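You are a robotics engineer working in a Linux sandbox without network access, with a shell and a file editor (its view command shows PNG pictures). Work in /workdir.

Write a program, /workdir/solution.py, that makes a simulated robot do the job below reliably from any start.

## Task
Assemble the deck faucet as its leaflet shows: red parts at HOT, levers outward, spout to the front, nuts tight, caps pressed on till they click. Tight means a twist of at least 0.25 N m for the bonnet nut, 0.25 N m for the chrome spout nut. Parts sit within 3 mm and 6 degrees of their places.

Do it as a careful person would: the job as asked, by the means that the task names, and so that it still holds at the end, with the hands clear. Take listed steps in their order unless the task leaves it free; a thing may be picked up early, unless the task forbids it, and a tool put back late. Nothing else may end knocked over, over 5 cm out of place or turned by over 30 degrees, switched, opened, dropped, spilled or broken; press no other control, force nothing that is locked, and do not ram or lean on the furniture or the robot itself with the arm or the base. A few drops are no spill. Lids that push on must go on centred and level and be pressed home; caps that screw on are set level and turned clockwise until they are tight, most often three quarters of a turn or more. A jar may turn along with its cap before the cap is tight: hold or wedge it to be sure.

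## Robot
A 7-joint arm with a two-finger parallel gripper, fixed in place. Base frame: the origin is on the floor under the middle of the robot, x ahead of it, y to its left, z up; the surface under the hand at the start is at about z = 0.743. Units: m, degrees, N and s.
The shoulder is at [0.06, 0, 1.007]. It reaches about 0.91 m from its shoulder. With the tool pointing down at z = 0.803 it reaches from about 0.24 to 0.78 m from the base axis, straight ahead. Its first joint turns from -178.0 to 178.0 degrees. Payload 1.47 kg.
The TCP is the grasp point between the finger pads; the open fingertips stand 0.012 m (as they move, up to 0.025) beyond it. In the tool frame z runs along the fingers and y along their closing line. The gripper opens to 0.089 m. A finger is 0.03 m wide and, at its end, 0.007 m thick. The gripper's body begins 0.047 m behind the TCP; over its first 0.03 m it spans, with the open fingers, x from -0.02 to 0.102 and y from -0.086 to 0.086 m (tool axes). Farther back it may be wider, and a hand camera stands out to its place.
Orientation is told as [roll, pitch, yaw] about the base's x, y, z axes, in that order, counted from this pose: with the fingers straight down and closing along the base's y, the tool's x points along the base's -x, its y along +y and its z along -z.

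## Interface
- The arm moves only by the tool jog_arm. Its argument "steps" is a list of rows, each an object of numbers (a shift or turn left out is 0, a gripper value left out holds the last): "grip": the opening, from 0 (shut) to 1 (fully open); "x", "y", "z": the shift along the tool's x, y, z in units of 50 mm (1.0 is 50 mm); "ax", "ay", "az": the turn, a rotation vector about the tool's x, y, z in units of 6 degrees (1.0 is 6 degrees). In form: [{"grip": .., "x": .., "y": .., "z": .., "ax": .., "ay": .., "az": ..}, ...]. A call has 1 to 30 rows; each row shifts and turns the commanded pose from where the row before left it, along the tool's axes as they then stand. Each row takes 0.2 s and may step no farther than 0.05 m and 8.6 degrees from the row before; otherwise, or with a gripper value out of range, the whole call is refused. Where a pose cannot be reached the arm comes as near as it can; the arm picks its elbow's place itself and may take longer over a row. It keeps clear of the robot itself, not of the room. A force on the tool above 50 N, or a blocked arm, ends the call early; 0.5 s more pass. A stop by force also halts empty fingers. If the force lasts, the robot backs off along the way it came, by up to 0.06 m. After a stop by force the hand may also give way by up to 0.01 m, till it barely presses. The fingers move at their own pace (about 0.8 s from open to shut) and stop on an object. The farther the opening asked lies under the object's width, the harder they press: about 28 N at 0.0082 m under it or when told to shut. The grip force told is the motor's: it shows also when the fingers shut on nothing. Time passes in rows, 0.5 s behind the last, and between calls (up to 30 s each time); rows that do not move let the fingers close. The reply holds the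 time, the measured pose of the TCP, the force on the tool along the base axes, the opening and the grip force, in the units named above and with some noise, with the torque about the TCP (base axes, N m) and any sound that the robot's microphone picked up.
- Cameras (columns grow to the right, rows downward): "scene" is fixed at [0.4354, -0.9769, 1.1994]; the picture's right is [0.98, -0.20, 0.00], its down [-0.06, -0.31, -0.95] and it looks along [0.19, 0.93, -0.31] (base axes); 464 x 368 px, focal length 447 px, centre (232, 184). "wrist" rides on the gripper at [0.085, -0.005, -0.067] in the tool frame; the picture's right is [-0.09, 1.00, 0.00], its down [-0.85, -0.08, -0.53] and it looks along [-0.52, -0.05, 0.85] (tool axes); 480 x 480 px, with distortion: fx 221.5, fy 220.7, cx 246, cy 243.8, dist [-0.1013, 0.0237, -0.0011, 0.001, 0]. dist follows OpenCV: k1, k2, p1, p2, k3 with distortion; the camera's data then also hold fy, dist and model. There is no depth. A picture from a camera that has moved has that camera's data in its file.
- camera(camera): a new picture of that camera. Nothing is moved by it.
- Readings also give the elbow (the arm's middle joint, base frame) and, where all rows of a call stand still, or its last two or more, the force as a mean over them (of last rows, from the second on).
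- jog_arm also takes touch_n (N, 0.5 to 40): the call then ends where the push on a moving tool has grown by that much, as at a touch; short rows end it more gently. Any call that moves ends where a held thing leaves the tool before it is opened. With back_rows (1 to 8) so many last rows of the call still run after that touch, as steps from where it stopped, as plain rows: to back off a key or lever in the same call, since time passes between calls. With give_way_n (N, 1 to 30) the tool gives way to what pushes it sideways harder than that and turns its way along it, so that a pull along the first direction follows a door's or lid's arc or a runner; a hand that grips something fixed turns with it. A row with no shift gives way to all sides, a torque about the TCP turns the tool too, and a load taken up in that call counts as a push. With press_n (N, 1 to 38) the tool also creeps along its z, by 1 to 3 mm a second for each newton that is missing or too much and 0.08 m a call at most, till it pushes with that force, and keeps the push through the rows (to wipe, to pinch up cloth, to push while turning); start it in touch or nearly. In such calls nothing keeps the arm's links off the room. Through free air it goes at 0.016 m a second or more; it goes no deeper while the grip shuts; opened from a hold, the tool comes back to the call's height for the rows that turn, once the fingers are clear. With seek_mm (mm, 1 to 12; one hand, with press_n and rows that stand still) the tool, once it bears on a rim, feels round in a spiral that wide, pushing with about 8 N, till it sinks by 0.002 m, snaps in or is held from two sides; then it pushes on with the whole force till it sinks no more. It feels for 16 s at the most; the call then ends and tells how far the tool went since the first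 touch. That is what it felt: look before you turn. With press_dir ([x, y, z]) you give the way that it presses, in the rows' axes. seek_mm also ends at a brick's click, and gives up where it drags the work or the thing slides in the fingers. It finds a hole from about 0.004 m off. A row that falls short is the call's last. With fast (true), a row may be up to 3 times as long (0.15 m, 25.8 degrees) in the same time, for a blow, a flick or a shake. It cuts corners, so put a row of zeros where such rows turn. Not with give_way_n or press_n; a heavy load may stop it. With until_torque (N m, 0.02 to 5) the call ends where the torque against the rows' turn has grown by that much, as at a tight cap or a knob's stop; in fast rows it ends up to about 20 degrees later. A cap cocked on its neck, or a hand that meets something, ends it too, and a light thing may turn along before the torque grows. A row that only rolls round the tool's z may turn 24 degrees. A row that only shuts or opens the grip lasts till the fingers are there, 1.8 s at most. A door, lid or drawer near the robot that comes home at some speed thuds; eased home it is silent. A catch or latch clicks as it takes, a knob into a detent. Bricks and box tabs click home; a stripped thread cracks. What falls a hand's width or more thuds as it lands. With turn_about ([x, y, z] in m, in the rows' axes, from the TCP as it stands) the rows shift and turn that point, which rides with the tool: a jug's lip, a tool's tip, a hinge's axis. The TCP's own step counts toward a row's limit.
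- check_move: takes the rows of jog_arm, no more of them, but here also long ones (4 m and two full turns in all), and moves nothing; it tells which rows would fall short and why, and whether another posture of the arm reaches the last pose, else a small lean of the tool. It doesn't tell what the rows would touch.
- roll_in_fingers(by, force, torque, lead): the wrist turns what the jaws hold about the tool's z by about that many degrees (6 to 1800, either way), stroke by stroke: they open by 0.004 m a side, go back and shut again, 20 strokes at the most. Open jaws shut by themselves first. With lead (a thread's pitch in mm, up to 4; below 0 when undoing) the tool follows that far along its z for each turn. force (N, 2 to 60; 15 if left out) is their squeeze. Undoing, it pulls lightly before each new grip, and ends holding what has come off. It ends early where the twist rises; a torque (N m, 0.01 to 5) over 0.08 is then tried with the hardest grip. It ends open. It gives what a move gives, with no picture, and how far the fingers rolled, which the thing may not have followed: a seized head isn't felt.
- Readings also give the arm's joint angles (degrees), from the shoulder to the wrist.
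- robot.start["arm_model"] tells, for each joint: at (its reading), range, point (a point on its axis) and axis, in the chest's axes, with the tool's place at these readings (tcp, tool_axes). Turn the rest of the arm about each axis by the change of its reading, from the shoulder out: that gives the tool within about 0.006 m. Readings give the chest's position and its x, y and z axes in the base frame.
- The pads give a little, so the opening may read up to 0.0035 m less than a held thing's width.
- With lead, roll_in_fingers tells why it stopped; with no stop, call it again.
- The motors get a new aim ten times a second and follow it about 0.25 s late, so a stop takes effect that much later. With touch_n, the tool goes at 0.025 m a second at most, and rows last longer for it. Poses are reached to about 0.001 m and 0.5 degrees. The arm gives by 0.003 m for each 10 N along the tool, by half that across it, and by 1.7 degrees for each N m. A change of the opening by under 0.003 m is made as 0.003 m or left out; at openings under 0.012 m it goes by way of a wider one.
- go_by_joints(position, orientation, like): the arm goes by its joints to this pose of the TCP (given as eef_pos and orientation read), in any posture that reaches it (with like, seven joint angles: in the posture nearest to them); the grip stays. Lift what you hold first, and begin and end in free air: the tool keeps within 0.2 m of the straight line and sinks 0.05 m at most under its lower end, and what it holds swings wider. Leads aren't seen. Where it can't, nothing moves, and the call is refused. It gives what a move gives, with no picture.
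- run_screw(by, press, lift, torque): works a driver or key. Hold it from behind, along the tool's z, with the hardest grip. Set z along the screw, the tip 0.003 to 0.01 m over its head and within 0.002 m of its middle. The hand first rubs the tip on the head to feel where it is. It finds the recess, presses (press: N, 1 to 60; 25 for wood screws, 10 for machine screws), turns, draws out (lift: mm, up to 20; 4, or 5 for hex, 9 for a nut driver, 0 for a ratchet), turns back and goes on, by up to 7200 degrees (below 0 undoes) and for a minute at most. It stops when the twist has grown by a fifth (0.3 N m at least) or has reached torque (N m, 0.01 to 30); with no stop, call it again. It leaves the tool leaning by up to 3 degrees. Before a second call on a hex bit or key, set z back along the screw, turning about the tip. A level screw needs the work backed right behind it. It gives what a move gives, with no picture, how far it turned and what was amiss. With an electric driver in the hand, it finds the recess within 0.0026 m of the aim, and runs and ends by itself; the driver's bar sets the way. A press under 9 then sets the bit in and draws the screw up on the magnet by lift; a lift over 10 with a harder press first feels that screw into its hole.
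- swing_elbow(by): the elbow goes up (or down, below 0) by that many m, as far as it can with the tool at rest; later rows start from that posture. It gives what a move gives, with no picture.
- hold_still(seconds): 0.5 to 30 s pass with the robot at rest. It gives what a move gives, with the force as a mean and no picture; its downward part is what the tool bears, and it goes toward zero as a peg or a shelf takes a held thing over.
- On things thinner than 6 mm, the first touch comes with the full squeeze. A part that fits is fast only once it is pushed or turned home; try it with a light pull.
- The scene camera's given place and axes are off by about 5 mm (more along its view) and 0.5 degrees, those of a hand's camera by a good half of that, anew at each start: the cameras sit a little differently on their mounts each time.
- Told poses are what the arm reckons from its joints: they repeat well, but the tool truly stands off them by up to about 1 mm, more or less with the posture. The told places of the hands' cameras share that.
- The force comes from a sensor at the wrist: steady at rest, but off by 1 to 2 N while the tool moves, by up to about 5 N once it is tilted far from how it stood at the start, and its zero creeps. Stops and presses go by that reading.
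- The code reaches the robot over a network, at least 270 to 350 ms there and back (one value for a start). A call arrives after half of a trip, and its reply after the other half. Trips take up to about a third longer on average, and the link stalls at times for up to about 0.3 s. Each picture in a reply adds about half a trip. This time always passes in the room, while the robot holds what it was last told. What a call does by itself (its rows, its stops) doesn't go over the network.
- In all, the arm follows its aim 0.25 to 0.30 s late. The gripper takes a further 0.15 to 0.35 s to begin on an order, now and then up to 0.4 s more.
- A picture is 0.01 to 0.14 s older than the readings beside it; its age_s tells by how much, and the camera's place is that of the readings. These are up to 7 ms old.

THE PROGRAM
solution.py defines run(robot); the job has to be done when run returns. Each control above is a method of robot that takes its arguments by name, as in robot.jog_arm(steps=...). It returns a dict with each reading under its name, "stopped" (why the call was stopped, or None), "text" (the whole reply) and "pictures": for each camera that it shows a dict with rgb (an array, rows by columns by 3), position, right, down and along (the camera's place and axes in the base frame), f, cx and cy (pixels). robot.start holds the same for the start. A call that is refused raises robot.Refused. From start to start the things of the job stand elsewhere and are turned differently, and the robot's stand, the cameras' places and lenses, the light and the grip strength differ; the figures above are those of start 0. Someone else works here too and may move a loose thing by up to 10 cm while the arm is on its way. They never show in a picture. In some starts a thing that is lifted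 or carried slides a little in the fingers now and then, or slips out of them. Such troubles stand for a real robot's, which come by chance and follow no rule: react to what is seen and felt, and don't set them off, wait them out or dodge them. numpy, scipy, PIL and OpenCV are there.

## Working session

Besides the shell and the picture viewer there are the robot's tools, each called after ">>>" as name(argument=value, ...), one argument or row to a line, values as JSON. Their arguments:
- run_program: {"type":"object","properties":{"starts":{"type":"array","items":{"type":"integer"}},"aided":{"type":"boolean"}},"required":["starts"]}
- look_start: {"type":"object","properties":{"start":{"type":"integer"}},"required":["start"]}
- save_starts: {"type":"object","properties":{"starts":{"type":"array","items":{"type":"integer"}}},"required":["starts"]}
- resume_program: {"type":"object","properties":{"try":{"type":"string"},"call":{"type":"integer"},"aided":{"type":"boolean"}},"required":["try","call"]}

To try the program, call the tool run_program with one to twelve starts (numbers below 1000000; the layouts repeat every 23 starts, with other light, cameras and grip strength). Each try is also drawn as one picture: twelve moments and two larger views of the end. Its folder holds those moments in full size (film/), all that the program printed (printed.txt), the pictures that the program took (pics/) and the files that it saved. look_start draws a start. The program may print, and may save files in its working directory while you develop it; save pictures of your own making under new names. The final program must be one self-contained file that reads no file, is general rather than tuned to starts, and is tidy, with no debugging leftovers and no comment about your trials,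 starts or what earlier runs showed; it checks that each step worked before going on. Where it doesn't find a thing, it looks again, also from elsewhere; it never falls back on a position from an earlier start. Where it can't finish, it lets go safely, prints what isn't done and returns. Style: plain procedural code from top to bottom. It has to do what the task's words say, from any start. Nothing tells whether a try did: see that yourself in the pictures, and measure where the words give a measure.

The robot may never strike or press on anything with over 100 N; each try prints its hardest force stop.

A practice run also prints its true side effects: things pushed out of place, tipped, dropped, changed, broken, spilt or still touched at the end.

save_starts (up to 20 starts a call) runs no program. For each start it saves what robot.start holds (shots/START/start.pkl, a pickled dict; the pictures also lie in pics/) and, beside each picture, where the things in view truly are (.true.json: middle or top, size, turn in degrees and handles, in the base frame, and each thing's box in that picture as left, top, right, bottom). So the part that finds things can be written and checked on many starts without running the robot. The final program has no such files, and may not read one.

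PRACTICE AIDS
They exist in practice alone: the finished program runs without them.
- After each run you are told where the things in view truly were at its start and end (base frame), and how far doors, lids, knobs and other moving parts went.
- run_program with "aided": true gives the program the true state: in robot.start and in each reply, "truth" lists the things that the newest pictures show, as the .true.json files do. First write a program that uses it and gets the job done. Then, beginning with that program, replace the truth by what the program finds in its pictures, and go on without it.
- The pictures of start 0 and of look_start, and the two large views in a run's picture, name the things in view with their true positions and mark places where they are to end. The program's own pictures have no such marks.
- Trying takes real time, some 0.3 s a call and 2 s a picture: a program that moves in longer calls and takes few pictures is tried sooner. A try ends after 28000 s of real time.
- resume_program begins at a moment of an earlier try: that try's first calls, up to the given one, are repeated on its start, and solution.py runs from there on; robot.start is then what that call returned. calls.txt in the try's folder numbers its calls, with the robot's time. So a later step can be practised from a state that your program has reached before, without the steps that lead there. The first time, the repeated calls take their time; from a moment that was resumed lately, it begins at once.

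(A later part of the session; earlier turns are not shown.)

```bash
cd /workdir && cat src/f_parts.py
```

```text
# ---------------------------------------------------------------- how the parts look

def matter(part, points):
    """For points in the part's own frame: which are well inside it, and which are in it or its hollows."""
    section = np.zeros((260, 130), np.uint8)
    cv2.fillPoly(section, [np.int32(np.round(np.add(part.section, (0, 5)) * 4))], 1)
    section = cv2.erode(section, np.ones((5, 5)))
    x, y, z = np.moveaxis(points, -1, 0)
    cells = np.int32(z * 4 + 20.5).clip(0, 259), np.int32(np.hypot(x, y) * 4 + 0.5).clip(0, 129)
    solid, hull = section[cells] > 0, np.maximum.accumulate(section[:, ::-1], axis=1)[:, ::-1][cells] > 0
    for x0, x1, half0, half1, z0, z1, rise, filled in part.bars:
        share, skin = (x - x0) / (x1 - x0), 0.5 if filled else -0.5
        depth = np.min([x - x0, x1 - x, half0 + share * (half1 - half0) - np.abs(y),
                        z - share * rise - z0, z1 + share * rise - z], axis=0)
        solid[depth > skin] = filled
    return solid, hull


def creases(part):
    edges = [circle(radius, z) for radius, z in part.section if radius]
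    for x0, x1, half0, half1, z0, z1, rise, _ in part.bars:
        corners = np.array([(x0, -half0, 0), (x1, -half1, rise), (x1, half1, rise), (x0, half0, 0)])
        edges += [polygon(corners + z * UP) for z in (z0, z1)]
        edges += [line(corner + z0 * UP, corner + z1 * UP) for corner in corners]
    return np.concatenate(edges)


def extremes(part, placing):
    return placed(np.vstack([creases(part)[:, 0], part.height * UP]), placing)


def outline_of(part, placing, view):
    """The creases and flanks of a part that it does not hide itself."""
    camera, edges = unplaced(eye(view), placing), [creases(part)]
    for (r0, z0), (r1, z1) in zip(part.section, part.section[1:]):
        if z1 - z0 > abs(r1 - r0) and r0 < np.hypot(*camera[:2]):
            spread = np.degrees(np.arccos(r0 / np.hypot(*camera[:2])))
            edges += [line(r0 * side + z0 * UP, r1 * side + z1 * UP)
                      for side in heading(bearing(camera) + np.array([-spread, spread]))]
    edges = np.concatenate(edges)
    rays = (camera - edges[:, :1]) / np.linalg.norm(camera)
    edges = edges[~matter(part, edges[:, :1] + rays * np.arange(1, 55, 0.7)[:, None])[0].any(1)]
    edges = edges[np.argsort(np.linalg.norm(edges[:, 0] - camera, axis=1))]
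    return edges[np.unique(project(view, placed(edges[:, 0], placing)) // 3, axis=0, return_index=True)[1]]


def middle_of(part):
    return placed(((np.max([bar[1] for bar in part.bars] + [part.radius]) - part.radius) / 2, 0, part.height / 2),
                  part.placing)


def resting(name, tilt, roll):
    """A part that lies so with its middle over the table's origin. A level spout lies on its cradle."""
    part = new_part(name, np.array([0, 0, 0, 0, tilt, roll, world.faucet[6]]))
    ground = world.table + sized(CRADLE_HEIGHT) * (name == "spout" and tilt == 0)
    part.placing[:3] = np.r_[-middle_of(part)[:2], ground - extremes(part, part.placing)[:, 2].min()]
    return part


def render(part, placing, points, camera):
    """How the part stands out from the table where the camera looks through the points."""
    heights = np.arange(extremes(part, placing)[:, 2].max() + 4 * MM, world.table, -MM)
    rays = (points - camera)[..., None, :]
    steps = unplaced(camera + rays * ((heights - camera[2]) / rays[..., 2])[..., None], placing)
    solid, hull = matter(part, steps)
    hits = np.take_along_axis(steps, solid.argmax(-1)[..., None, None], axis=2)[:, :, 0]
    tones = np.full(hits.shape, TONES[part.material or part.name])
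    if part.kind == "cartridge":
        tones[(hits[..., 2] > COLLAR[0]) & (hits[..., 2] < COLLAR[1])] = TONES[part.name]
    shown = solid.any(-1)
    if part.material == "chrome":   # its walls mirror the table
        shown &= ~matter(part, hits + 2.5 * frame(*placing[3:6])[:, 2])[0]
    tones = (tones + world.paper - world.wood) * shown[..., None]
    if part.kind != "spout":   # the deeper and narrower a hollow, the darker it is
        depths = (hull & (solid.cumsum(-1) == 0)).sum(-1)
        bore = np.sqrt((depths > 3).sum() / np.pi + 1) * apart(points[0, 0], points[0, 1]) / MM
        tones[..., 0] -= 0.55 * (depths / bore - 0.5).clip(0, 3)
    return tones * TONE_WEIGHTS


def against_table(view):
    """The view with the table's tones taken off, and without the known things."""
    view = without(view, world.fixed + solids_of(world.loose))
    tones = view.tones - world.wood
    woody = np.exp(-(np.linalg.norm(tones[..., 1:], axis=-1) / 0.07) ** 2) * view.free
    tones = tones - blur(tones * woody[..., None], 25) / (blur(woody, 25)[..., None] + 0.003)
    view.tones = np.float32(np.dstack([tones * TONE_WEIGHTS, view.free]))
    return view


def sightings(views, centre, half, step, cameras, guesses):
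    """Compare the table round a centre with parts that lie as guessed: name, tilt and roll."""
    found, pictures, rim = [], {}, round(0.1 / step)
    for guess in guesses:
        part = resting(*guess)
        placing, corners = part.placing, extremes(part, part.placing)
        widest = middle_of(part)[2] if placing[5] % 180 else corners[:, 2].max()
        level = 0.007 * round(min(widest - world.table, 0.04 if part.kind == "spout" else 0.028) / 0.007)
        points = grid(np.r_[centre[:2], world.table + level], half + rim * step, step)
        if level not in pictures:
            pictures[level] = top_view(views, points)
            from_plate = distances(points + (DECK_HEIGHT + 0.008 - level) * UP, [(world.faucet, PLATE)])
            deck_shade = np.interp(from_plate, (0.005, 0.028), (0.2, 0))
            pictures[level][..., 0] += deck_shade * pictures[level][..., 3]
        reach = min(round((apart(corners, middle_of(part)).max() + 0.012) / step), rim - 1)
        patch = grid(points[0, 0] * UP, reach * step, step)
        turns = 2 * reach if placing[5] % 180 or part.kind in ("lever", "spout") else 1
        eyes = np.array(cameras) + world.table * UP - (turns > 1) * np.mean(cameras, 0) * [1, 1, 0]
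        pattern = np.mean([render(part, placing, patch, camera) for camera in eyes], 0)
        window = slice(rim - reach, reach - rim)
        likeness, gain, yaws = compare(pictures[level][window, window], blur(pattern, 0.8), turns)
        for cell in peaks(likeness, 0.45, 7)[:60]:
            foot = points[rim:, rim:][cell] * [1, 1, 0] + placing[:3] @ frame(float(yaws[cell]))
            found.append(new_part(part.name, np.r_[foot, yaws[cell], placing[4:]]))
            found[-1].likeness, found[-1].gain = likeness[cell], gain[cell]
    return found


def compare(picture, pattern, turns):
    """For each cell: how like the pattern the picture is (1 at best), how much of it that explains, at which yaw."""
    support = np.float32(cv2.dilate(np.uint8(np.linalg.norm(pattern, axis=-1) > 0.04),
                                    cv2.getStructuringElement(cv2.MORPH_ELLIPSE, (7, 7))))
    tones, seen = picture[..., :3].copy(), 0.25 + 0.75 * picture[..., 3]
    power, best = (tones ** 2).sum(-1), np.zeros((3, 1, 1), np.float32)
    for yaw in np.arange(turns) * 360 / turns:
        turn = cv2.getRotationMatrix2D((len(pattern) // 2,) * 2, yaw, 1)
        turned, area = (cv2.warpAffine(image, turn, support.shape) for image in (pattern, support))
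        shared, there, own = (cv2.matchTemplate(image, weights, cv2.TM_CCORR)
                              for image, weights in ((tones, turned), (power, area), (seen, (turned ** 2).sum(-1))))
        likeness = 2 * shared / (there + own)
        best = np.where(likeness > best[0], [likeness, 2 * shared - own, np.full_like(own, yaw)], best)
    return best


# ---------------------------------------------------------------- finding the parts

def missing():
    names = [name for name, _, _ in STEPS[world.done:]]
    return [name for name in dict.fromkeys(names)
            if sum(part.name == name for part in world.loose) < names.count(name)]


def forget(part):
    world.loose = [other for other in world.loose if other is not part]


def postures(names):
    return [(name, *posture) for name in dict.fromkeys(names)
            for posture in [(0, 0)] + TOPPLED.get(new_part(name).kind, []) * (name in world.upset)]


def from_under_deck(part):
    """The shift that takes a part out from under the rim of the deck."""
    axes = frame(world.faucet[3])[:2]
    place = axes @ (placed(part.grip, part.placing) - world.faucet[:3])
    gaps = np.abs(place) - np.array([DECK[1], DECK[3]]) * MM
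    return axes[gaps.argmax()] * np.sign(place[gaps.argmax()]) * max(sized(part.radius) + 0.008 - gaps.max(), 0)


def look_down_on(part):
    """A view from above, from as low as there is room, with the hand turned as it would take the part."""
    grasp = plan_grasp(part, PLAIN_GRASP, solids_but(part), 0.004)
    slant = np.zeros(3) if grasp else 0.55 * from_under_deck(part) / max(np.linalg.norm(from_under_deck(part)), 0.02)
    yaw, lean, _ = grasp or (azimuth(part.placing), 15 - 40 * slant @ heading(azimuth(part.placing)), 0)
    target = placed((part.grip[0] / 2, 0, part.height / 2), part.placing)
    for height in np.arange(0.16, 0.42, 0.02):
        pose = within_reach(camera_pose_over(target + height * (UP + slant), yaw, lean))
        if pose[2] > world.table + 0.1 and clearances([pose], opening_for(part), solids_but())[0] > 0.012:
            break
    return look_from(pose, opening_for(part))


def fit_part(part, views, freedoms, windows):
    outlines = [outline_of(part, part.placing, view) for view in views]
    placing, sharpness = fit_outline(views, outlines, part.placing, np.diag(freedoms), windows)
    return placing, sharpness, (sharpness - 0.25) * sum(map(len, outlines))


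def spun(part, angle, shift=0):
    """The same part, turned about the upright through its middle and shifted along its x."""
    other = new_part(part.name, part.placing + [0, 0, 0, angle, 0, 0, 0])
    other.placing[:3] += middle_of(part) - middle_of(other) + shift * heading(other.placing[3])
    return other


def fit_sighting(part, view):
    starts = [part]
    if part.placing[5] == 90 and not part.bars:   # on its side, its tones hardly tell which way it points
        starts = [spun(part, angle, shift * MM) for angle in range(0, 360, 15) for shift in (-3, 0, 3)]
    fits = [fit_part(start, [view], (0.003, 0.003, 0, 5, 0, 0, 0), (4, 3, 2, 1.5, 1)) for start in starts]
    if part.kind == "cartridge" and not part.toppled:   # find how its square stem is turned
        fits = [fit_part(spun(new_part(part.name, fits[0][0]), angle), [view],
                         (0.001, 0.001, 0, 10, 0, 0, 0), (2, 1.5, 1, 1)) for angle in range(0, 90, 15)]
    part.placing, part.sharpness, part.evidence = max(fits, key=lambda result: result[1])
    part.view = view


def cradled_spout():
    cradle = world.cradle[0][0]
    return new_part("spout", np.r_[placed(CRADLED_HUB, cradle), cradle[3] - 90, cradle[4:]])


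def convincing(part):
    """Whether tones and edges bear a sighting out. Many things are black, and the deck half hides what is under it."""
    bar = 1.27 if part.material == "black" else 0.83 if from_under_deck(part).any() else 1.05
    bar += 0.08 * part.toppled + 0.15 * (part.name not in missing()) + doubt(part)
    cradled = part.kind == "spout" and apart(part.placing, cradled_spout().placing) < 0.025
    return part.sharpness > 0.28 and (cradled or part.sharpness + part.likeness > bar)


def inspect(guess):
    """Look at a part, or at what may be one, from near. What truly lies there takes its place in the list."""
    view = without(look_down_on(guess), world.fixed)
    forget(guess)
    centre = np.r_[middle_of(guess)[:2], world.table]
    found = sightings([against_table(view)], centre, 0.024, 0.002,
                      [eye(view) - centre], postures(name for name, _, _ in STEPS[world.done:]))
    found = [part for part in found if part.name in missing() or part.likeness > 0.7]
    most = max([part.gain for part in found] + [1e-6])
    for part in found:
        fit_sighting(part, view)
        part.merit = part.likeness + (part.sharpness + max(part.gain, 0) / most) / 2 + 0.1 * (part.name in missing())
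    best = max(found, key=lambda part: part.merit, default=None)
    DEBUG(guess, found)
    if best is None or not convincing(best):
        return None
    if best.kind != "lever":
        best = max((part for part in found if part.name == best.name and part.likeness > best.likeness - 0.06),
                   key=lambda part: part.evidence)
    if best.name not in missing():   # it has been moved here
        forget(min((part for part in world.loose if part.name == best.name),
                   key=lambda part: apart(part.placing, best.placing)))
    world.loose.append(best)
    return best


def map_table(views):
    points = grid(np.r_[world.faucet[:2], world.table], 0.8, 0.004)
    tones = top_view([against_table(view) for view in views], points)
    unseen = ~top_view(views, points).any(-1)
    world.clutter = np.float32(unseen | (np.linalg.norm(tones[..., 1:3], axis=-1) > 0.13))
    world.clutter_corner = points[0, 0]


def clutter_at(points, spread):
    """The share of what lay round the points that was neither table top nor a known thing."""
    return sample(blur(world.clutter, spread / 0.004), (points[:, :3] - world.clutter_corner)[:, 1::-1] / 0.004)


def doubt(part):
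    """A true part has the table all round it."""
    points = grid(middle_of(part), 0.14, 0.007).reshape(-1, 3)
    around = np.abs(distances(points, solids_of([part])) - 0.04) < 0.012
    return max(clutter_at(points[around], 0.004).mean() - 0.1, 0)


def search(views):
    """Inspect what looks like a missing part in these views, the likeliest first."""
    cameras = [0.42 * UP] + [0.42 * UP + 0.17 * heading(angle) for angle in range(0, 360, 90)]
    guesses = sightings([against_table(view) for view in views],
                        world.faucet, 0.6, 0.0025, cameras, postures(missing()))
    guesses = [guess for guess in guesses if 0.25 < apart(guess.placing, arm.shoulder) < 0.9]
    middles = np.array([middle_of(guess) for guess in guesses] + [world.faucet[:3]])
    for guess, there in zip(guesses, clutter_at(middles, 0.006) * world.stocked):
        guess.likeness -= doubt(guess) + 0.5 * there + 0.5 * max(apart(guess.placing, world.faucet) - 0.5, 0)
    in_vain = []
    for guess in sorted(guesses, key=lambda guess: -guess.likeness):
        known = room_over(middle_of(guess), solids_of(world.loose + in_vain)) < 0.006
        if guess.name in missing() and not known:
            if guess.likeness < 0.5 or len(in_vain) > 10:
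                break
            if inspect(guess) is None:
                in_vain.append(guess)


def find_missing():
    """Look over the table again, from other places each time, till all parts are known."""
    for shift, lean in ((0, 12), (10, 25), (-7, 0)):
        if not missing():
            return
        angles = azimuth(world.faucet) + shift + np.arange(-44, 45, 22)
        search([look_from(lookout(angle, 0.58, lean), FULL_OPENING) for angle in angles]
               + [look_from(lookout(angle, 0.4, 0)) for angle in angles[::-2]])
        world.upset.update(missing())
        for y in (-85, -42, 42, 85):
            if missing():
                under_deck = world.faucet[:3] + np.array([DECK[0], y, -DECK_HEIGHT / MM]) @ frame(world.faucet[3]) * MM
                inspect(new_part(missing()[0], np.r_[under_deck, world.faucet[3:]]))
    if missing():
        raise Stuck(f"the {missing()[0]} was not found")


def confirm(part):
    """With the hand over the part, see that it is still there and how high it lies."""
    view = without(look(), world.fixed)
    if sample(view.free, project(view, extremes(part, part.placing))).mean() < 0.4:
        return
    if fit_part(part, [view], (0.001, 0.001, 0.002, 2, 0, 0, 0), (4, 3, 2, 1))[1] < 0.18:
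        raise Failed(f"the {part.name} is no longer where it was")
    part.placing = fit_part(part, [part.view, view], (0.002, 0.002, 0.003 * (part.kind == "spout"), 3, 0, 0, 0),
                            (3, 2, 1.5, 1))[0]
```

```bash
cd /workdir && cat src/g_work.py
```

```text
# ---------------------------------------------------------------- taking and setting down

def opening_for(part):
    return min(sized(part.width) + (0.02 if part.width < 18 else 0.012), FULL_OPENING)


def grasp_pose(part, yaw, lean, aside):
    """Upright, the pads stand aside from the part's middle as told; leaning, their lower corners take it."""
    point = placed(part.grip, part.placing) - 0.005 * part.toppled * UP
    corner = np.array([-0.015 * np.sign(lean), 0, fingertip(sized(part.width))])
    aside -= np.sign(lean) * np.interp(abs(lean), (0, 20, 45), (0.015, 0.005, 0))
    return make_pose(point + aside * heading(yaw) - tool_axes([0, 0, 0, yaw, lean]) @ corner, yaw, lean)


def grasp_yaws(part, lean, aside):
    """The yaws at which the jaws fit the part, each with what it costs. Jaws that stand askew turn it square."""
    own = part.placing[3]
    skews = (0, -12, 12, -24, 24) if lean or aside else (0,)
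    if part.toppled and (part.placing[5] != 180 or part.bars):
        return [(own + turn + skew, abs(skew) / 8) for turn in (-90, 90) for skew in skews
                if not (skew and part.kind == "lever")]
    if part.kind == "cartridge":
        return [(own + turn + skew, abs(skew) / 8) for turn in (0, 90, 180, 270) for skew in skews]
    if part.kind == "spout":
        return [(own + turn, 0) for turn in (0, 180)
                if abs(wrap(world.faucet[3] + 180 + turn - azimuth(world.faucet))) < 150]
    if part.kind == "lever":
        # Fingers that lean far only reach the hub's middle, so an arm that points away is not in their way.
        return [(own + turn + skew, abs(skew) / 20) for turn in (0, 180) for skew in range(-60, 61, 10)
                if abs(skew) <= 20 or lean > 40 and (turn == 0 or abs(skew) <= 30)]
    return [(world.faucet[3] + turn, 0) for turn in range(0, 360, 5)]


def plan_grasp(part, styles, solids, least_room):
    """The cheapest grasp that is in reach and clear all the way down, as yaw, lean and aside; or None."""
    best, found = np.inf, None
    for lean, aside in styles:
        for yaw, cost in grasp_yaws(part, lean, aside):
            pose = grasp_pose(part, yaw, lean, aside)
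            spare = min(spare_reach(pose), spare_reach(raised(pose, 0.04)))
            twist = abs(pose[3] - azimuth(pose))
            cost += twist / 90 + abs(lean) / 15 + abs(aside) / 0.008 + max(0, 0.018 - spare) / 0.004
            cost += 2 * sum(apart(pose, old) < 0.02 and abs(wrap(yaw - old[3], 180)) < 40 for old in world.bad_grasps)
            if twist > 160 or spare < (0.005 if lean else 0.01) or cost > best:
                continue
            way_down = [within_reach(raised(pose, z), 0.004) for z in (0, 0.015, 0.03, 0.06, 0.09, 0.12, 0.16)]
            room = clearances(way_down, opening_for(part), solids).min()
            cost += max(0, 0.012 - room) / 0.003 + max(0, 0.004 - room) / 0.0005
            if room > least_room and cost < best:
                best, found = cost, (yaw, lean, aside)
    return found


def close_on(part):
    """Tells whether the jaws have found the part."""
    set_grip(0)
    if not -3.5 * MM < arm.opening - sized(part.width) < 2.5 * MM:
        set_grip(opening_for(part))
        return False
    offset = frame(arm.pose[3]) @ (part.placing[:3] - arm.at)
    offset[1] -= frame(arm.pose[3])[1] @ (placed(part.grip, part.placing) - arm.at)
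    arm.held, arm.hold = part, np.r_[offset, wrap(part.placing[3] - arm.pose[3]), part.placing[4:]]
    if part.kind in ("cartridge", "spout") or part.toppled:
        arm.hold[3] = 90 * round(arm.hold[3] / 90)
    forget(part)
    return True


def ways_out(part, solids):
    """Straight shifts that take a part past nothing, the short ones that end in much room first."""
    edges = extremes(part, part.placing)[::3]
    shifts = np.arange(0.01, 0.3, 0.01)[:, None, None] * heading(world.faucet[3] + np.arange(0, 360, 10))
    caught = (distances(edges + shifts[:, :, None], solids) < MM).mean(-1)
    free = np.cumprod(caught < (distances(edges, solids) < MM).mean() + 0.01, axis=0) > 0
    shifts = shifts[3::3][free[3::3]]
    worths = room_over(middle_of(part) + shifts, solids).clip(0, 0.055) - 0.06 * np.linalg.norm(shifts, axis=1)
    return shifts[np.argsort(-worths)]


def drag_out(part):
    """Lay the shut fingertips on a part that the open hand cannot get at, and slide it into the open."""
    solids, edges = solids_but(part), extremes(part, part.placing)
    tops = edges[edges[:, 2] > edges[:, 2].max() - 1.5 * MM]
    starts = [make_pose(top + aside * MM * heading(yaw) + fingertip(0) * UP, yaw)
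              for top in (tops.mean(0), tops[room_over(tops, solids).argmax()])
              for aside in (0, -8, 8, -14, 14) for yaw in world.faucet[3] + np.arange(0, 360, 15)]
    starts = [pose for pose in starts if abs(pose[3] - azimuth(pose)) < 140 and spare_reach(pose) > 0.01
              and clearances([pose, raised(pose, 0.01)], 0, solids).min() > MM]
    for shift in ways_out(part, solids)[:30]:
        for start in starts:
            end = start + np.r_[shift, 0, 0]
            poses = [*np.linspace(start, end, 20)] + [raised(end, z) for z in np.arange(0.01, 0.15, 0.02)]
            if spare_reach(end) > 0.01 and clearances(poses, 0, solids).min() > MM:
                set_grip(0)
                travel(raised(end, 0.03))
                feel_towards(raised(end, 0.006))
                feel_towards(raised(start, 0.006), 4 * MM)
                feel_towards(raised(start, -0.003), MM)
                jog([STILL] * 5, press_n=5)
                jog(rows_to(raised(end, arm.pose[2] - end[2]), 0.005), touch_n=12)
                move(raised(arm.pose, 0.02))
                return


def take(part):
    """Grip and lift a part that has just been inspected. Tells whether the grasp is a plain one."""
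    solids = solids_but(part)
    grasp = plan_grasp(part, PLAIN_GRASP, solids, 0.004) or plan_grasp(part, PLAIN_GRASP + ODD_GRASPS, solids, -0.002)
    if grasp is None or sum(apart(old, middle_of(part)) < 0.035 for old in world.bad_grasps) == 2:
        world.bad_grasps = []
        drag_out(part)
        forget(part)
        raise Failed(f"the hand cannot get at the {part.name}")
    rise = extremes(part, part.placing)[:, 2].max() - placed(part.grip, part.placing)[2] + 0.012 + 0.005 * part.toppled
    travel(raised(grasp_pose(part, *grasp), rise), opening_for(part))
    confirm(part)
    pose = grasp_pose(part, *grasp)
    move(raised(pose, rise - 0.008))
    blocked = feel_towards(pose, 3 * MM) and arm.at[2] > pose[2] + 2.5 * MM
    if blocked or not close_on(part):
        world.bad_grasps.append(pose)
        raise Failed(f"the fingers {'met something over' if blocked else 'did not close on'} the {part.name}")
    move(raised(pose, rise) + np.r_[from_under_deck(part), 0, 0])
    return grasp[1:] in PLAIN_GRASP


def let_go(part):
    arm.held = None
    part.placing = held_placing(np.r_[arm.at, arm.pose[3:]])
    set_grip(opening_for(part))
    move(raised(arm.pose, extremes(part, part.placing)[:, 2].max() - placed(part.grip, part.placing)[2] + 0.015))


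def free_spots(solids, distances_out):
    """Bare places on the table, the near and roomy ones first."""
    spots = np.array([polar(azimuth(world.faucet) + turn, distance, world.table)
                      for turn in range(-72, 73, 3) for distance in distances_out])
    room = room_over(spots, solids)
    usable = (room > 0.038) & (clutter_at(spots, 0.032) < 0.06) & (apart(spots, world.faucet) < 0.56)
    costs = apart(spots, arm.pose) + 0.5 * apart(spots, world.faucet) + 6 * (0.09 - room).clip(0)
    return spots[usable][np.argsort(costs[usable])]


def set_aside():
    """Put the held part on a free patch of the table where it can be taken upright, or else back where it lay."""
    part, solids = arm.held, solids_but() + finished_faucet()
    under = held_placing(arm.pose)[2] - extremes(part, held_placing(arm.pose))[:, 2].min()
    for spot in [*free_spots(solids, np.arange(0.4, 0.67, 0.02)), np.r_[part.origin[:2], world.table]]:
        pose = holding_pose(spot + under * UP, arm.pose[3] + azimuth(spot) - azimuth(arm.pose), arm.pose[4])
        room = clearances([raised(pose, z) for z in (0, 0.04, 0.08, 0.12)], opening_for(part), solids, True).min()
        if room > 0.012 and plan_grasp(new_part(part.name, held_placing(pose)), PLAIN_GRASP, solids, 0.009):
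            break
    travel(raised(pose, 0.015))
    feel_towards(raised(pose, -0.03), 1.5 * MM)
    world.loose.append(part)
    let_go(part)
    part.placing[2] = world.table + under


def swing_pose(part, middle, lean):
    """A pose in which the pads reach just past the middle of a part, and their lower corners clear the table."""
    c, s, _ = heading(abs(lean) + 1e-3)
    depth = min(0.004, sized(part.radius) / 5)
    from_corner = np.clip((middle[2] - world.table - 0.0017 - depth * c) / s, 0.002, 0.015)
    return pose_holding(middle, [np.sign(lean) * (from_corner - 0.015), 0, fingertip(sized(part.width)) - depth], lean)


def pose_holding(point, in_tool, lean):
    """The pose, leaning outward or inward, that has this point at this place in the tool's axes."""
    return make_pose(point - tool_axes([0, 0, 0, azimuth(point), lean]) @ in_tool, azimuth(point), lean)


def lay_down(part):
    feel_towards(raised(arm.pose, -0.06), 1.5 * MM)
    arm.held = None
    move(raised(arm.pose, 0.5 * MM))
    set_grip(sized(part.width) + 0.005)


def tip_over(part, middle, first, last):
    """Grip the part between the fingers at the first lean, and lay it down at the last."""
    jog([row for lean in np.linspace(arm.pose[4], first, 16) for row in rows_to(swing_pose(part, middle, lean))])
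    set_grip(0)
    if arm.opening > sized(part.width) / 2:
        in_tool = (middle - arm.at) @ arm.axes
        poses = [pose_holding(middle + 0.025 * UP, in_tool, lean) for lean in np.linspace(first, last, 18)]
        jog([row for pose in poses for row in rows_to(pose, 0.012)])
        lay_down(part)


def stand_up():
    """Lay the toppled part in a roomy place and tip it upright, by a quarter turn with each swing of the hand."""
    part, solids, roll = arm.held, solids_but(), arm.held.placing[5]
    rolls = (180, 90) if roll == 180 else (roll,)
    heights = [placed(part.grip, resting(part.name, 0, each).placing)[2] for each in rolls]
    for spot in free_spots(solids, (0.45, 0.48, 0.51, 0.54)):
        poses = [raised(swing_pose(part, np.r_[spot[:2], heights[0]], lean), z)
                 for lean in np.linspace(*SWING, 8) for z in (0, 0.04)]
        if clearances(poses, opening_for(part), solids).min() > 0.008:
            break
    else:
        raise Stuck(f"there is no room to stand the {part.name} up")
    either_way = roll == 180 or part.kind == "seat"
    first, last = SWING if either_way or roll * arm.hold[3] < 0 else SWING[::-1]
    travel(raised(swing_pose(part, np.r_[spot[:2], heights[0]], 0), 0.015))
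    lay_down(part)
    for height in heights:
        tip_over(part, np.r_[spot[:2], height], first, np.clip(last, first - abs(rolls[-1]), first + abs(rolls[-1])))
        if arm.opening < sized(part.width) / 2:
            break
    set_grip(opening_for(part) + 0.01)
    move(raised(arm.pose, 0.06))
    world.loose.append(new_part(part.name, np.r_[spot[:2], world.table, world.faucet[3:]]))


def back_off():
    """After a mishap: rise slowly till the hand is clear of the faucet, and put down what it holds."""
    near = distances(arm.at, world.fixed[:3]) < 0.07
    clear = max(arm.pose[2], world.table + (0.23 if near else 0.1))
    jog([row for pose in leg(arm.pose, raised(arm.pose, clear - arm.pose[2])) for row in rows_to(pose, 0.01)])
    if arm.held:
        set_aside()


def persist(action, *arguments):
    """Do something, trying again after each mishap."""
    for attempt in range(9):
        try:
            if attempt:
                back_off()
            return action(*arguments)
        except Failed as mishap:
            print(f"Trying again: {mishap}.")
    raise Stuck("it failed too often")


def feel_lever(part):
    """A lever looks much the same upside down, but then its arm is nearly level with the top of its hub."""
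    upright = np.r_[part.placing[:2], world.table, part.placing[3], 0, 0, part.placing[6]]
    tops = placed([(32, 0, 10), (0, 0, part.height)], upright) + fingertip(0) * UP
    for turn in (90, 270, 0, 180):
        poses = [make_pose(top, upright[3] + turn) for top in tops]
        way_down = [raised(pose, z) for pose in poses for z in (0, 0.04, 0.08, 0.12)]
        reached = abs(poses[0][3] - azimuth(poses[0])) < 150 and min(map(spare_reach, way_down[1::4])) > 0.005
        if reached and clearances(way_down, 0, solids_but(part)).min() > 0.004:
            break
    else:
        return part
    set_grip(0)
    excess = []
    for pose in poses:
        travel(raised(pose, 0.02))
        feel_towards(raised(pose, -0.004), MM)
        excess.append(arm.at[2] - pose[2])
        move(raised(pose, 0.03))
    DEBUG2("lever felt", part.placing[5], np.array(excess) / MM)
    lying = resting("lever", *(TOPPLED["lever"][-1] if excess[0] - excess[1] > 2.4 * MM else (0, 0))).placing
    forget(part)
    world.loose.append(new_part("lever", np.r_[upright[:2], lying[2], upright[3], lying[4:]]))
    fit_sighting(world.loose[-1], part.view)
    return world.loose[-1]


def look_again(part):
    untwist(40)
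    found = inspect(part)
    if found is None or found.name != part.name:
        raise Failed(f"the {part.name} is not where it was")
    if found.name == "lever" and found.name in world.upset and found.placing[5] % 180 == 0:
        return feel_lever(found)
    return found


def bring_within_reach():
    """While the faucet is still bare, move the parts that an upright hand could not take later."""
    find_missing()
    for part in sorted(world.loose, key=lambda part: apart(part.placing, arm.shoulder)):
        if part.kind != "spout" and not plan_grasp(part, PLAIN_GRASP, solids_but(part) + finished_faucet(), 0.006):
            take(look_again(part))
            set_aside()


def fetch(name, seat):
    """Take up the nearest such part so that it can be fitted."""
    for _ in range(7):
        find_missing()
        part = min((part for part in world.loose if part.name == name), key=lambda part: apart(part.placing, seat))
        if not take(look_again(part)):
            set_aside()
        elif arm.held.toppled:
            stand_up()
        else:
            return arm.held
    raise Stuck(f"the {name} cannot be taken upright")


# ---------------------------------------------------------------- fitting the parts

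def seat_of(name, site, foot):
    turn = {"lever": np.sign(SITES[site]) * 90, "spout": 180}.get(name, 0)
    return np.r_[placed((0, SITES[site], foot), world.faucet), world.faucet[3] + turn, world.faucet[4:]]


def finished_faucet():
    return solids_of(new_part(step[0], seat_of(*step)) for step in STEPS)


def solids_beside(seat):
    return [(placing, block) for placing, block in solids_but()
            if block[1] or apart(placed((0, block[2], 0), placing), seat) > 0.01]


def press(*forces):
    """Press down with these forces in turn, till something has clicked, and ease off."""
    # Under load the arm gives outward; pressing a little inward keeps the push upright.
    way = -UP - 0.28 * heading(azimuth(arm.pose))
    way = (way @ arm.aim_axes / np.linalg.norm(way)).tolist()
    for force in forces:
        jog([STILL] * 9, press_n=force, press_dir=way)
        if arm.clicked:
            break
    jog([STILL] * 7, press_n=1, press_dir=way)


def lower_onto(z, beyond, slack=HOME):
    """Lower the hand to a height, pushing and feeling round where the held part sticks. Tells whether it got there."""
    for remedy in ({}, {"press_n": 9}, {"press_n": 8, "seek_mm": 3}, {"press_n": 9}, {"press_n": 8, "seek_mm": 4}):
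        if remedy:
            jog([STILL] * 6, **remedy)
        feel_towards(raised(arm.pose, z - beyond - arm.pose[2]))
        DEBUG2(arm.held.name, remedy, 'short %.1f' % ((arm.at[2] - z) / MM))
        if arm.at[2] < z + slack:
            return True
    return False


def key_in(z):
    """A cartridge's lugs are in line with one pair of its stem's flats: turn it till they sink into their slots."""
    square = arm.pose[3]
    for turn in (0, 90, 95, 85, 5, -5):
        before = arm.pose[3]
        if turn_hand(before - square - turn, 6, 0.13)[1]:
            turn_hand(arm.pose[3] - before, 6, 1.0)
            press(14)
            return lower_onto(z, 3 * MM, 2 * HOME)
        press(9)
        DEBUG2('key', turn, 'short %.1f' % ((arm.at[2] - z) / MM))
        if arm.at[2] < z + 2.5 * MM:
            return True
    return False


def take_back(part, above, z):
    """What slips out over its site may fall onto it: grip there."""
    travel(raised(above, 0.01), opening_for(part))
    feel_towards(raised(above, z - above[2]))
    set_grip(0)
    if arm.opening > sized(part.width) - 3.5 * MM:
        arm.held = part
    else:
        set_grip(opening_for(part))


def set_on(part, site, seat):
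    top = SOCKET_TOP if part.kind in ("seat", "cartridge") else POST_TOP if site == "the post" else STEM_TOP
    top = world.faucet[2] + sized(top)
    # The fingers cannot follow a seat into its socket or a ring to the post's foot: these slide the last bit.
    depth = {"seat": sized(part.grip[2]) - MM, "ring": 0.058}.get(part.kind, np.inf)
    z, beyond = max(seat[2], top - depth) - arm.hold[2], 3 * MM * (seat[2] > top - depth)
    yaw = azimuth(seat) + wrap(seat[3] - azimuth(seat), 180)
    if part.kind in ("lever", "spout"):
        yaw = seat[3] - arm.hold[3]
    above = holding_pose(np.r_[seat[:2], top + 0.012], yaw)
    try:
        travel(above)
        move(raised(above, -0.005))
        if part.kind == "cartridge":
            home = lower_onto(z, beyond, sized(LUGS + 2)) and key_in(z)
        else:
            home = lower_onto(z, beyond) or part.kind in THREADS and arm.at[2] < z + 2 * HOME
        if not home:
            jog(rows_to(above, 0.01) + [STILL])
            raise Failed(f"the {part.name} did not go home at {site}")
        if part.kind == "spout":   # feeling round may have swung it
            jog(rows_to(raised(above, arm.pose[2] - above[2])) + [STILL])
    except Failed:
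        if not arm.held and apart(arm.pose, above) < 0.04:
            take_back(part, above, z)
        raise


def seen_in_place(part):
    """Look straight down on a site: a black seat hides the socket's brass, a white ring the grey plate."""
    over = np.r_[part.placing[:2], world.faucet[2] + sized(POST_TOP + 130)]
    view = look_from(camera_pose_over(over, azimuth(over)), FULL_OPENING)
    top = placed(circle(part.radius - 2.5, part.height)[:, 0], part.placing)
    brightness, _, yellowness = median_tones([view], top) - world.paper
    DEBUG2('tones', part.name, brightness, yellowness)
    return yellowness < 0.15 and (part.kind == "seat" or brightness > -0.3)


def turn_hand(angle, row_angle, torque):
    """Turn clockwise up to a torque. Gives how far it went and whether it met that torque."""
    count = max(int(np.ceil(abs(angle) / row_angle)), 1)
    first = arm.pose[3]
    rows_to(arm.pose - [0, 0, 0, angle, 0])
    stopped = jog([{"az": float(angle / count / 6)}] * count + [STILL], until_torque=torque)
    return first - arm.pose[3], "torque" in str(stopped)


def screw_down(part, seat):
    """Turn the nut stroke by stroke. Tells whether it ran down its thread and got tight."""
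    pitch, length = (sized(value) for value in THREADS[part.kind])
    opening = sized(part.width) + 0.008
    top = np.r_[seat[:2], arm.at[2]]
    yaws = azimuth(seat) + np.arange(-160, 161, 10)
    clear = clearances([np.r_[top - length * UP, yaw, 0] for yaw in yaws], opening, solids_beside(seat)) > 0.006
    span = max(np.split(yaws, np.flatnonzero(~clear)), key=len)[1:]
    arm.held, turned = None, 0
    while len(span) > 3 and pitch * turned / 360 < 2 * length:
        angle, snug = turn_hand(arm.pose[3] - span[0], 20, 0.15)
        turned += angle
        if snug:
            angle, tight = turn_hand(min(40, arm.pose[3] - span[0] + 8), 3, TIGHT)
            turned += angle
            if tight:
                return pitch * turned / 360 > 0.4 * length
        set_grip(opening)
        turn_hand(arm.pose[3] - span[-1], 23, 1.0)
        jog(rows_to(np.r_[top - min(pitch * turned / 360, length) * UP, span[-1], 0]) + [STILL])
        set_grip(0)
    return False


def press_home(part):
    """Press on the part's top with shut fingers. Tells whether it has clicked."""
    pose = make_pose(placed((0, 0, part.height), part.placing) + fingertip(0) * UP, arm.pose[3])
    set_grip(0)
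    for _ in range(3):
        feel_towards(raised(pose, 0.004), 4 * MM)
        feel_towards(raised(pose, -0.005), MM)
        press(15, 27, 38)
        trust_reading()
        jog(rows_to(raised(pose, 0.015)) + [STILL])
        if arm.clicked:
            break
    return arm.clicked


def fit(name, site, foot):
    seat = seat_of(name, site, foot)
    fitted, slides_in = new_part(name, seat), name in ("seat", "ring") and foot < SOCKET_TOP
    if not (slides_in and name in missing() and seen_in_place(fitted)):
        part = fetch(name, seat)
        arm.clicked = False
        set_on(part, site, seat)
        tight = part.kind not in THREADS or screw_down(part, seat)
        let_go(part)
        if not tight:
            raise Stuck(f"the {name} did not screw down tight")
        if part.kind in ("button", "cap") and not press_home(fitted):
            raise Stuck(f"the {name} did not click")
        if slides_in and not seen_in_place(fitted):
            raise Failed(f"the {name} is not seen at {site}")
    world.fixed += solids_of([fitted])
    world.done += 1


def take_stock():
    views = survey()
    measure_faucet()
    map_table(views)
    inspect(cradled_spout())
    search(views)
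    find_missing()
    map_table(views)
    world.stocked = True


def withdraw():
    back_off()
    travel(lookout(azimuth(arm.pose), 0.5, 0), FULL_OPENING)


def run(robot):
    arm.robot, arm.held, arm.clicked = robot, None, False
    note(robot.start)
    arm.aim, arm.aim_axes = arm.at, arm.axes
    arm.shoulder = np.add(robot.start["chest position"], robot.start["arm_model"]["point"][0])
    arm.camera = (robot.start["pictures"]["wrist"]["position"] - arm.at) @ arm.axes
    world.mount, world.table, world.stocked = np.zeros(6), TABLE_ROUGHLY, False
    world.fixed, world.cradle, world.loose, world.bad_grasps, world.upset, world.done = [], [], [], [], set(), 0
    try:
        persist(take_stock)
        persist(bring_within_reach)
        for step in STEPS:
            persist(fit, *step)
    except (Stuck, robot.Refused) as trouble:
        print(f"Stopped: {trouble}. Not done:", ", ".join(f"{name} at {site}" for name, site, _ in STEPS[world.done:]))
    try:
        persist(withdraw)
    except (Stuck, robot.Refused) as trouble:
        print(f"The hand could not be withdrawn: {trouble}.")
```

```bash
cd /workdir && cat src/z_dev.py dev/resume.py dev/off.py dev/ed.py; ls runs | tail -15; python3 dev/lg.py 61 86 405 480 'guess|confirm|!!|dbg' | cut -c1-260 | head -60
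```

```text
import pickle,sys,time,traceback
np.set_printoptions(precision=4,suppress=True,linewidth=200)
KN={'rubber valve seat':'seat','red valve cartridge':'red cartridge','blue valve cartridge':'blue cartridge','bonnet nut':'bonnet nut','chrome valve cover':'cover','faucet lever':'lever','red index button':'red button','blue index button':'blue button','white bearing ring':'ring','swing spout':'spout','chrome spout nut':'spout nut','black dome cap':'cap'}
def tplacing(t):
    k=KN[t['name']]; c=np.r_[t['centre'][:2],t['centre'][2]-t['size'][2]/2]; y=t['yaw']
    if abs(c[2]-world.table)<0.0025: c[2]=world.table
    if k=='lever': c=c-sized(26.2)*heading(y)
    if k=='spout': y=y-90; c=c-sized(65.3)*heading(y)
    return np.r_[c,y,0,0,world.faucet[6]]
class H:
    shots=[]; calls=[]; alltruth=[]; truth=[]; n=0; part=None
    def __init__(s,r):
        s.r=r; s.start=r.start; s.Refused=r.Refused; H.log=open('log.txt','w')
        if 'wrist' not in s.start['pictures']: s.start=dict(s.start,pictures=r.camera(camera='wrist')['pictures']); H.n=1
    def __getattr__(s,name):
        def call(quiet=False,**kw):
            st=[]; f=sys._getframe(1); part=None
            while f and f.f_code.co_name not in ('run','_run'):
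                st.append(f.f_code.co_name); part=part or f.f_locals.get('part') if f.f_code.co_name[0]!='<' else part; f=f.f_back
            st='/'.join(n for n in st[::-1] if n not in ('jog','look','persist') and n[0]!='<')
            r=getattr(s.r,name)(**kw); H.n+=1; H.truth=r.get('truth') or []
            pn=part and part.placing is not None and (part.name,part.placing.copy())
            if name=='camera':
                H.alltruth+=H.truth
                if not quiet:
                    H.shots.append(dict(n=H.n,tag=st,pic=r['pictures'][kw['camera']],p=arm.at,R=arm.axes,opening=arm.opening,pose=arm.pose.copy(),truth=H.truth,part=pn,hold=arm.hold.copy() if arm.held else None))
                    print(H.n,st,'picture',len(H.shots)-1,file=H.log,flush=True)
                return r
            ex=[l for l in r['text'].split('\n') if l.split(':')[0] not in ('clock','eef_pos','orientation','contact_force','torque','opening','grip_force','joint angles','elbow','chest position','chest axes',"joints allow a turn about the tool's z of",'mean force','stops so far')]
            ex=' | '.join(e.split('; the commanded')[0].replace('the force on the tool changed by as much as was asked','touch') for e in ex)
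            T=[t for t in H.truth if part and KN.get(t['name'])==part.name]; t=T and min(T,key=lambda t:np.linalg.norm(np.subtract(t['centre'],r['eef_pos'])))
            H.calls.append(dict(n=H.n,tag=st,name=name,kw={k:v for k,v in kw.items() if k!='steps'},r={k:v for k,v in r.items() if k not in('pictures','text')},ex=ex,part=pn,goal=getattr(arm,'pose',None)))
            print(H.n,r['clock'],st,pn and pn[0],r['eef_pos'],r['orientation'],'F',r['contact_force'],'Tz',r['torque'][2],'o',r['opening'],ex,('TRUE %s %s tilt %s'%(t['centre'],t['yaw'],t['tilt'])) if t else '',file=H.log,flush=True)
            return r
        return call
def DEBUG(guess,found):
    print('  guess',guess.name,'%.2f'%getattr(guess,'likeness',0),guess.placing[:2].round(3),'->',' | '.join('%s r%d m%.2f l%.2f q%.2f e%d %s'%(p.name,p.placing[5],p.merit,p.likeness,p.sharpness,p.evidence,((p.placing-guess.placing)[:2]*1000).round()) for p in sorted(found,key=lambda p:-p.merit)[:2]),file=H.log,flush=True)
def DEBUG2(*a): print('  dbg',*a,file=H.log,flush=True)
_fp=fit_part
def fit_part(part,views,fr,w):
    r=_fp(part,views,fr,w)
    if (fr[2] or len(views)>1) and hasattr(H,'log'): print('  confirm',part.name,len(views),'q%.2f'%r[1],((r[0]-part.placing)[:3]*1000).round(1),file=H.log,flush=True)
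    return r
_print=print
def print(*a,**k):
    if 'file' not in k and hasattr(H,'log'): _print('  !!',*a,file=H.log,flush=True); a=(H.n,str(a[0]).replace('Trying again: ','')[:70])+tuple(str(x)[:30] for x in a[1:])
    _print(*a,**k)
_run=run
def run(robot):
    try:
        _run(H(robot))
        if H.alltruth and hasattr(world,'faucet'):
            H.end=robot.camera(camera='scene').get('truth',[])+robot.camera(camera='wrist').get('truth',[]); world.end=H.end
    finally: pickle.dump(dict(shots=H.shots,calls=H.calls,world={k:v for k,v in vars(world).items() if k!='bare'},arm=dict(shoulder=arm.shoulder,camera=arm.camera)),open('shots.pkl','wb'))
"""resume.py run:start:call:done:stop[:part] ...: dev build that goes on from earlier tries' knowledge"""
import sys,os,base64; sys.path.insert(0,'/workdir/dev')
from data import *
KK=[]
for a in sys.argv[1:]:
    a=a.split(':'); run,start,call,done,stop=map(int,a[:5])
    S=shots(run,start); W=S['world']
    K={k:W[k] for k in ('faucet','mount','table','wood','paper','upset','clutter_corner')}; K['fixed']=W['fixed'][:7]; K['clutter']=np.packbits(W['clutter']>0.5,axis=1); K['n']=W['clutter'].shape[1]
    K.update(done=done,stop=stop,only=a[5].replace('_',' ') if len(a)>5 else None,at=[c for c in S['calls'] if c['n']<=call][-1]['r']['eef_pos']); KK.append(K); del S
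os.system('/workdir/dev/build.sh dev')
open('/workdir/solution.py','a').write('''
import base64
KK=pickle.loads(base64.b64decode(%r))
def take_stock():
    K=min(KK,key=lambda K:np.linalg.norm(arm.at-K['at']))
    K['clutter']=np.float32(np.unpackbits(K['clutter'],axis=1)[:,:K['n']])
    vars(world).update(K); world.fixed=[(K['fixed'][0][0],DECK)]+K['fixed'][1:]+[(K['fixed'][0][0],f) for f in DECK_FEET]; world.stocked=True
    cr=np.r_[world.faucet[:3]+CRADLE_PLACE@frame(world.faucet[3]),world.faucet[3:]]; world.cradle=[(cr,b) for b in CRADLE]
    world.fixed+=solids_of(new_part(s[0],seat_of(*s)) for s in STEPS[:world.done])
    arm.pose=make_pose(arm.at,bearing(arm.axes[:,1])+90,np.degrees(np.arctan2(arm.axes[2,0],-arm.axes[2,2]))); back_off()
    if world.done<14 and world.only!='spout': inspect(cradled_spout())
def bring_within_reach():
    if world.only:
        world.upset={world.only}
        persist(fetch,world.only,world.faucet); print('HELD'); set_aside()
        raise Stuck('end of test')
_fit=fit
def fit(*step):
    if STEPS.index(step)>=world.stop: raise Stuck('end of test')
    if STEPS.index(step)>=world.done: _fit(*step)
'''%(base64.b64encode(pickle.dumps(KK))))
import sys; sys.path.insert(0,'/workdir/dev')
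from data import *
exec(''.join(open('/workdir/src/%s.py'%n).read() for n in 'a_head b_move c_cam d_edge e_scene f_parts g_work'.split()))
def DEBUG(*a): pass
def DEBUG2(*a): pass
def load(run,start):
    S=shots(run,start); vars(world).update(S['world']); vars(arm).update(S['arm']); arm.held=None; return S
def ff(p): return (frame(world.faucet[3])@(np.array(p[:3])-world.faucet[:3])*1000).round(0)
def rebuild(S,call,done,name):
    """the world as it was at a call: loose parts from the truth; gives the named part's last fitted placing"""
    world.fixed=[(world.fixed[0][0],DECK)]+world.fixed[1:7]+[(world.fixed[0][0],f) for f in DECK_FEET]; world.done=done
    world.fixed+=solids_of(new_part(s[0],seat_of(*s)) for s in STEPS[:done]); world.bad_grasps=[]
    world.loose=[cradled_spout()]
    cr=np.r_[world.faucet[:3]+CRADLE_PLACE@frame(world.faucet[3]),world.faucet[3:]]; world.cradle=[(cr,b) for b in CRADLE]
    P=[c['part'] for c in S['shots'] if c['part'] and c['part'][0]==name and c['n']<=call]
    return new_part(name,P[-1][1])
def at(name,x,y,yaw,tilt,roll):
    p=resting(name,tilt,roll).placing; yaw+=world.faucet[3]
    return new_part(name,np.r_[(world.faucet[:3]+np.array([x,y,0])*MM@frame(world.faucet[3]))*[1,1,0]+p[:3]@frame(yaw),yaw,p[4:]])
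class H: pass
def view_of(k):
    arm.robot=SimpleNamespace(camera=lambda camera:{'pictures':{'wrist':k['pic']}}); arm.at,arm.axes,arm.opening=k['p'],k['R'],k['opening']
    v=look(); v.rgb=k['pic']['rgb']; return v
arm.shoulder=np.array([0.06,0,1.007]); arm.held=None
def tplacing(t):
    k=KN[t['name']]; c=np.r_[t['centre'][:2],t['centre'][2]-t['size'][2]/2]; y=t['yaw']
    if abs(c[2]-world.table)<0.0025: c[2]=world.table
    if k=='lever': c=c-sized(26.2)*heading(y)
    if k=='spout': y=y-90; c=c-sized(65.3)*heading(y)
    return np.r_[c,y,0,0,world.faucet[6]]
def sub(f,a,b,n=1):
    f='/workdir/src/'+f+'.py'; s=open(f).read(); assert s.count(a)==n,(f,a,s.count(a)); open(f,'w').write(s.replace(a,b))
def func(f,name,new):
    """replace a whole top-level function"""
    import re
    f='/workdir/src/'+f+'.py'; s=open(f).read(); m=re.search(r'^def '+name+r'\(.*?(?=\n\n\n|\n\Z)',s,re.S|re.M); assert m,name
    s=s[:m.start()]+new.strip('\n')+s[m.end():] if new.strip() else s[:m.start()-3]+s[m.end():]
    open(f,'w').write(s)
055_start89
055_start90
055_start91
061_start118
061_start132
061_start133
061_start142
061_start151
061_start155
061_start159
061_start162
061_start165
061_start190
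061_start199
061_start86
faucet [ 0.6724 -0.0288  0.7951  2.8474  0.      0.      1.0631]
411 take/confirm picture 82
```

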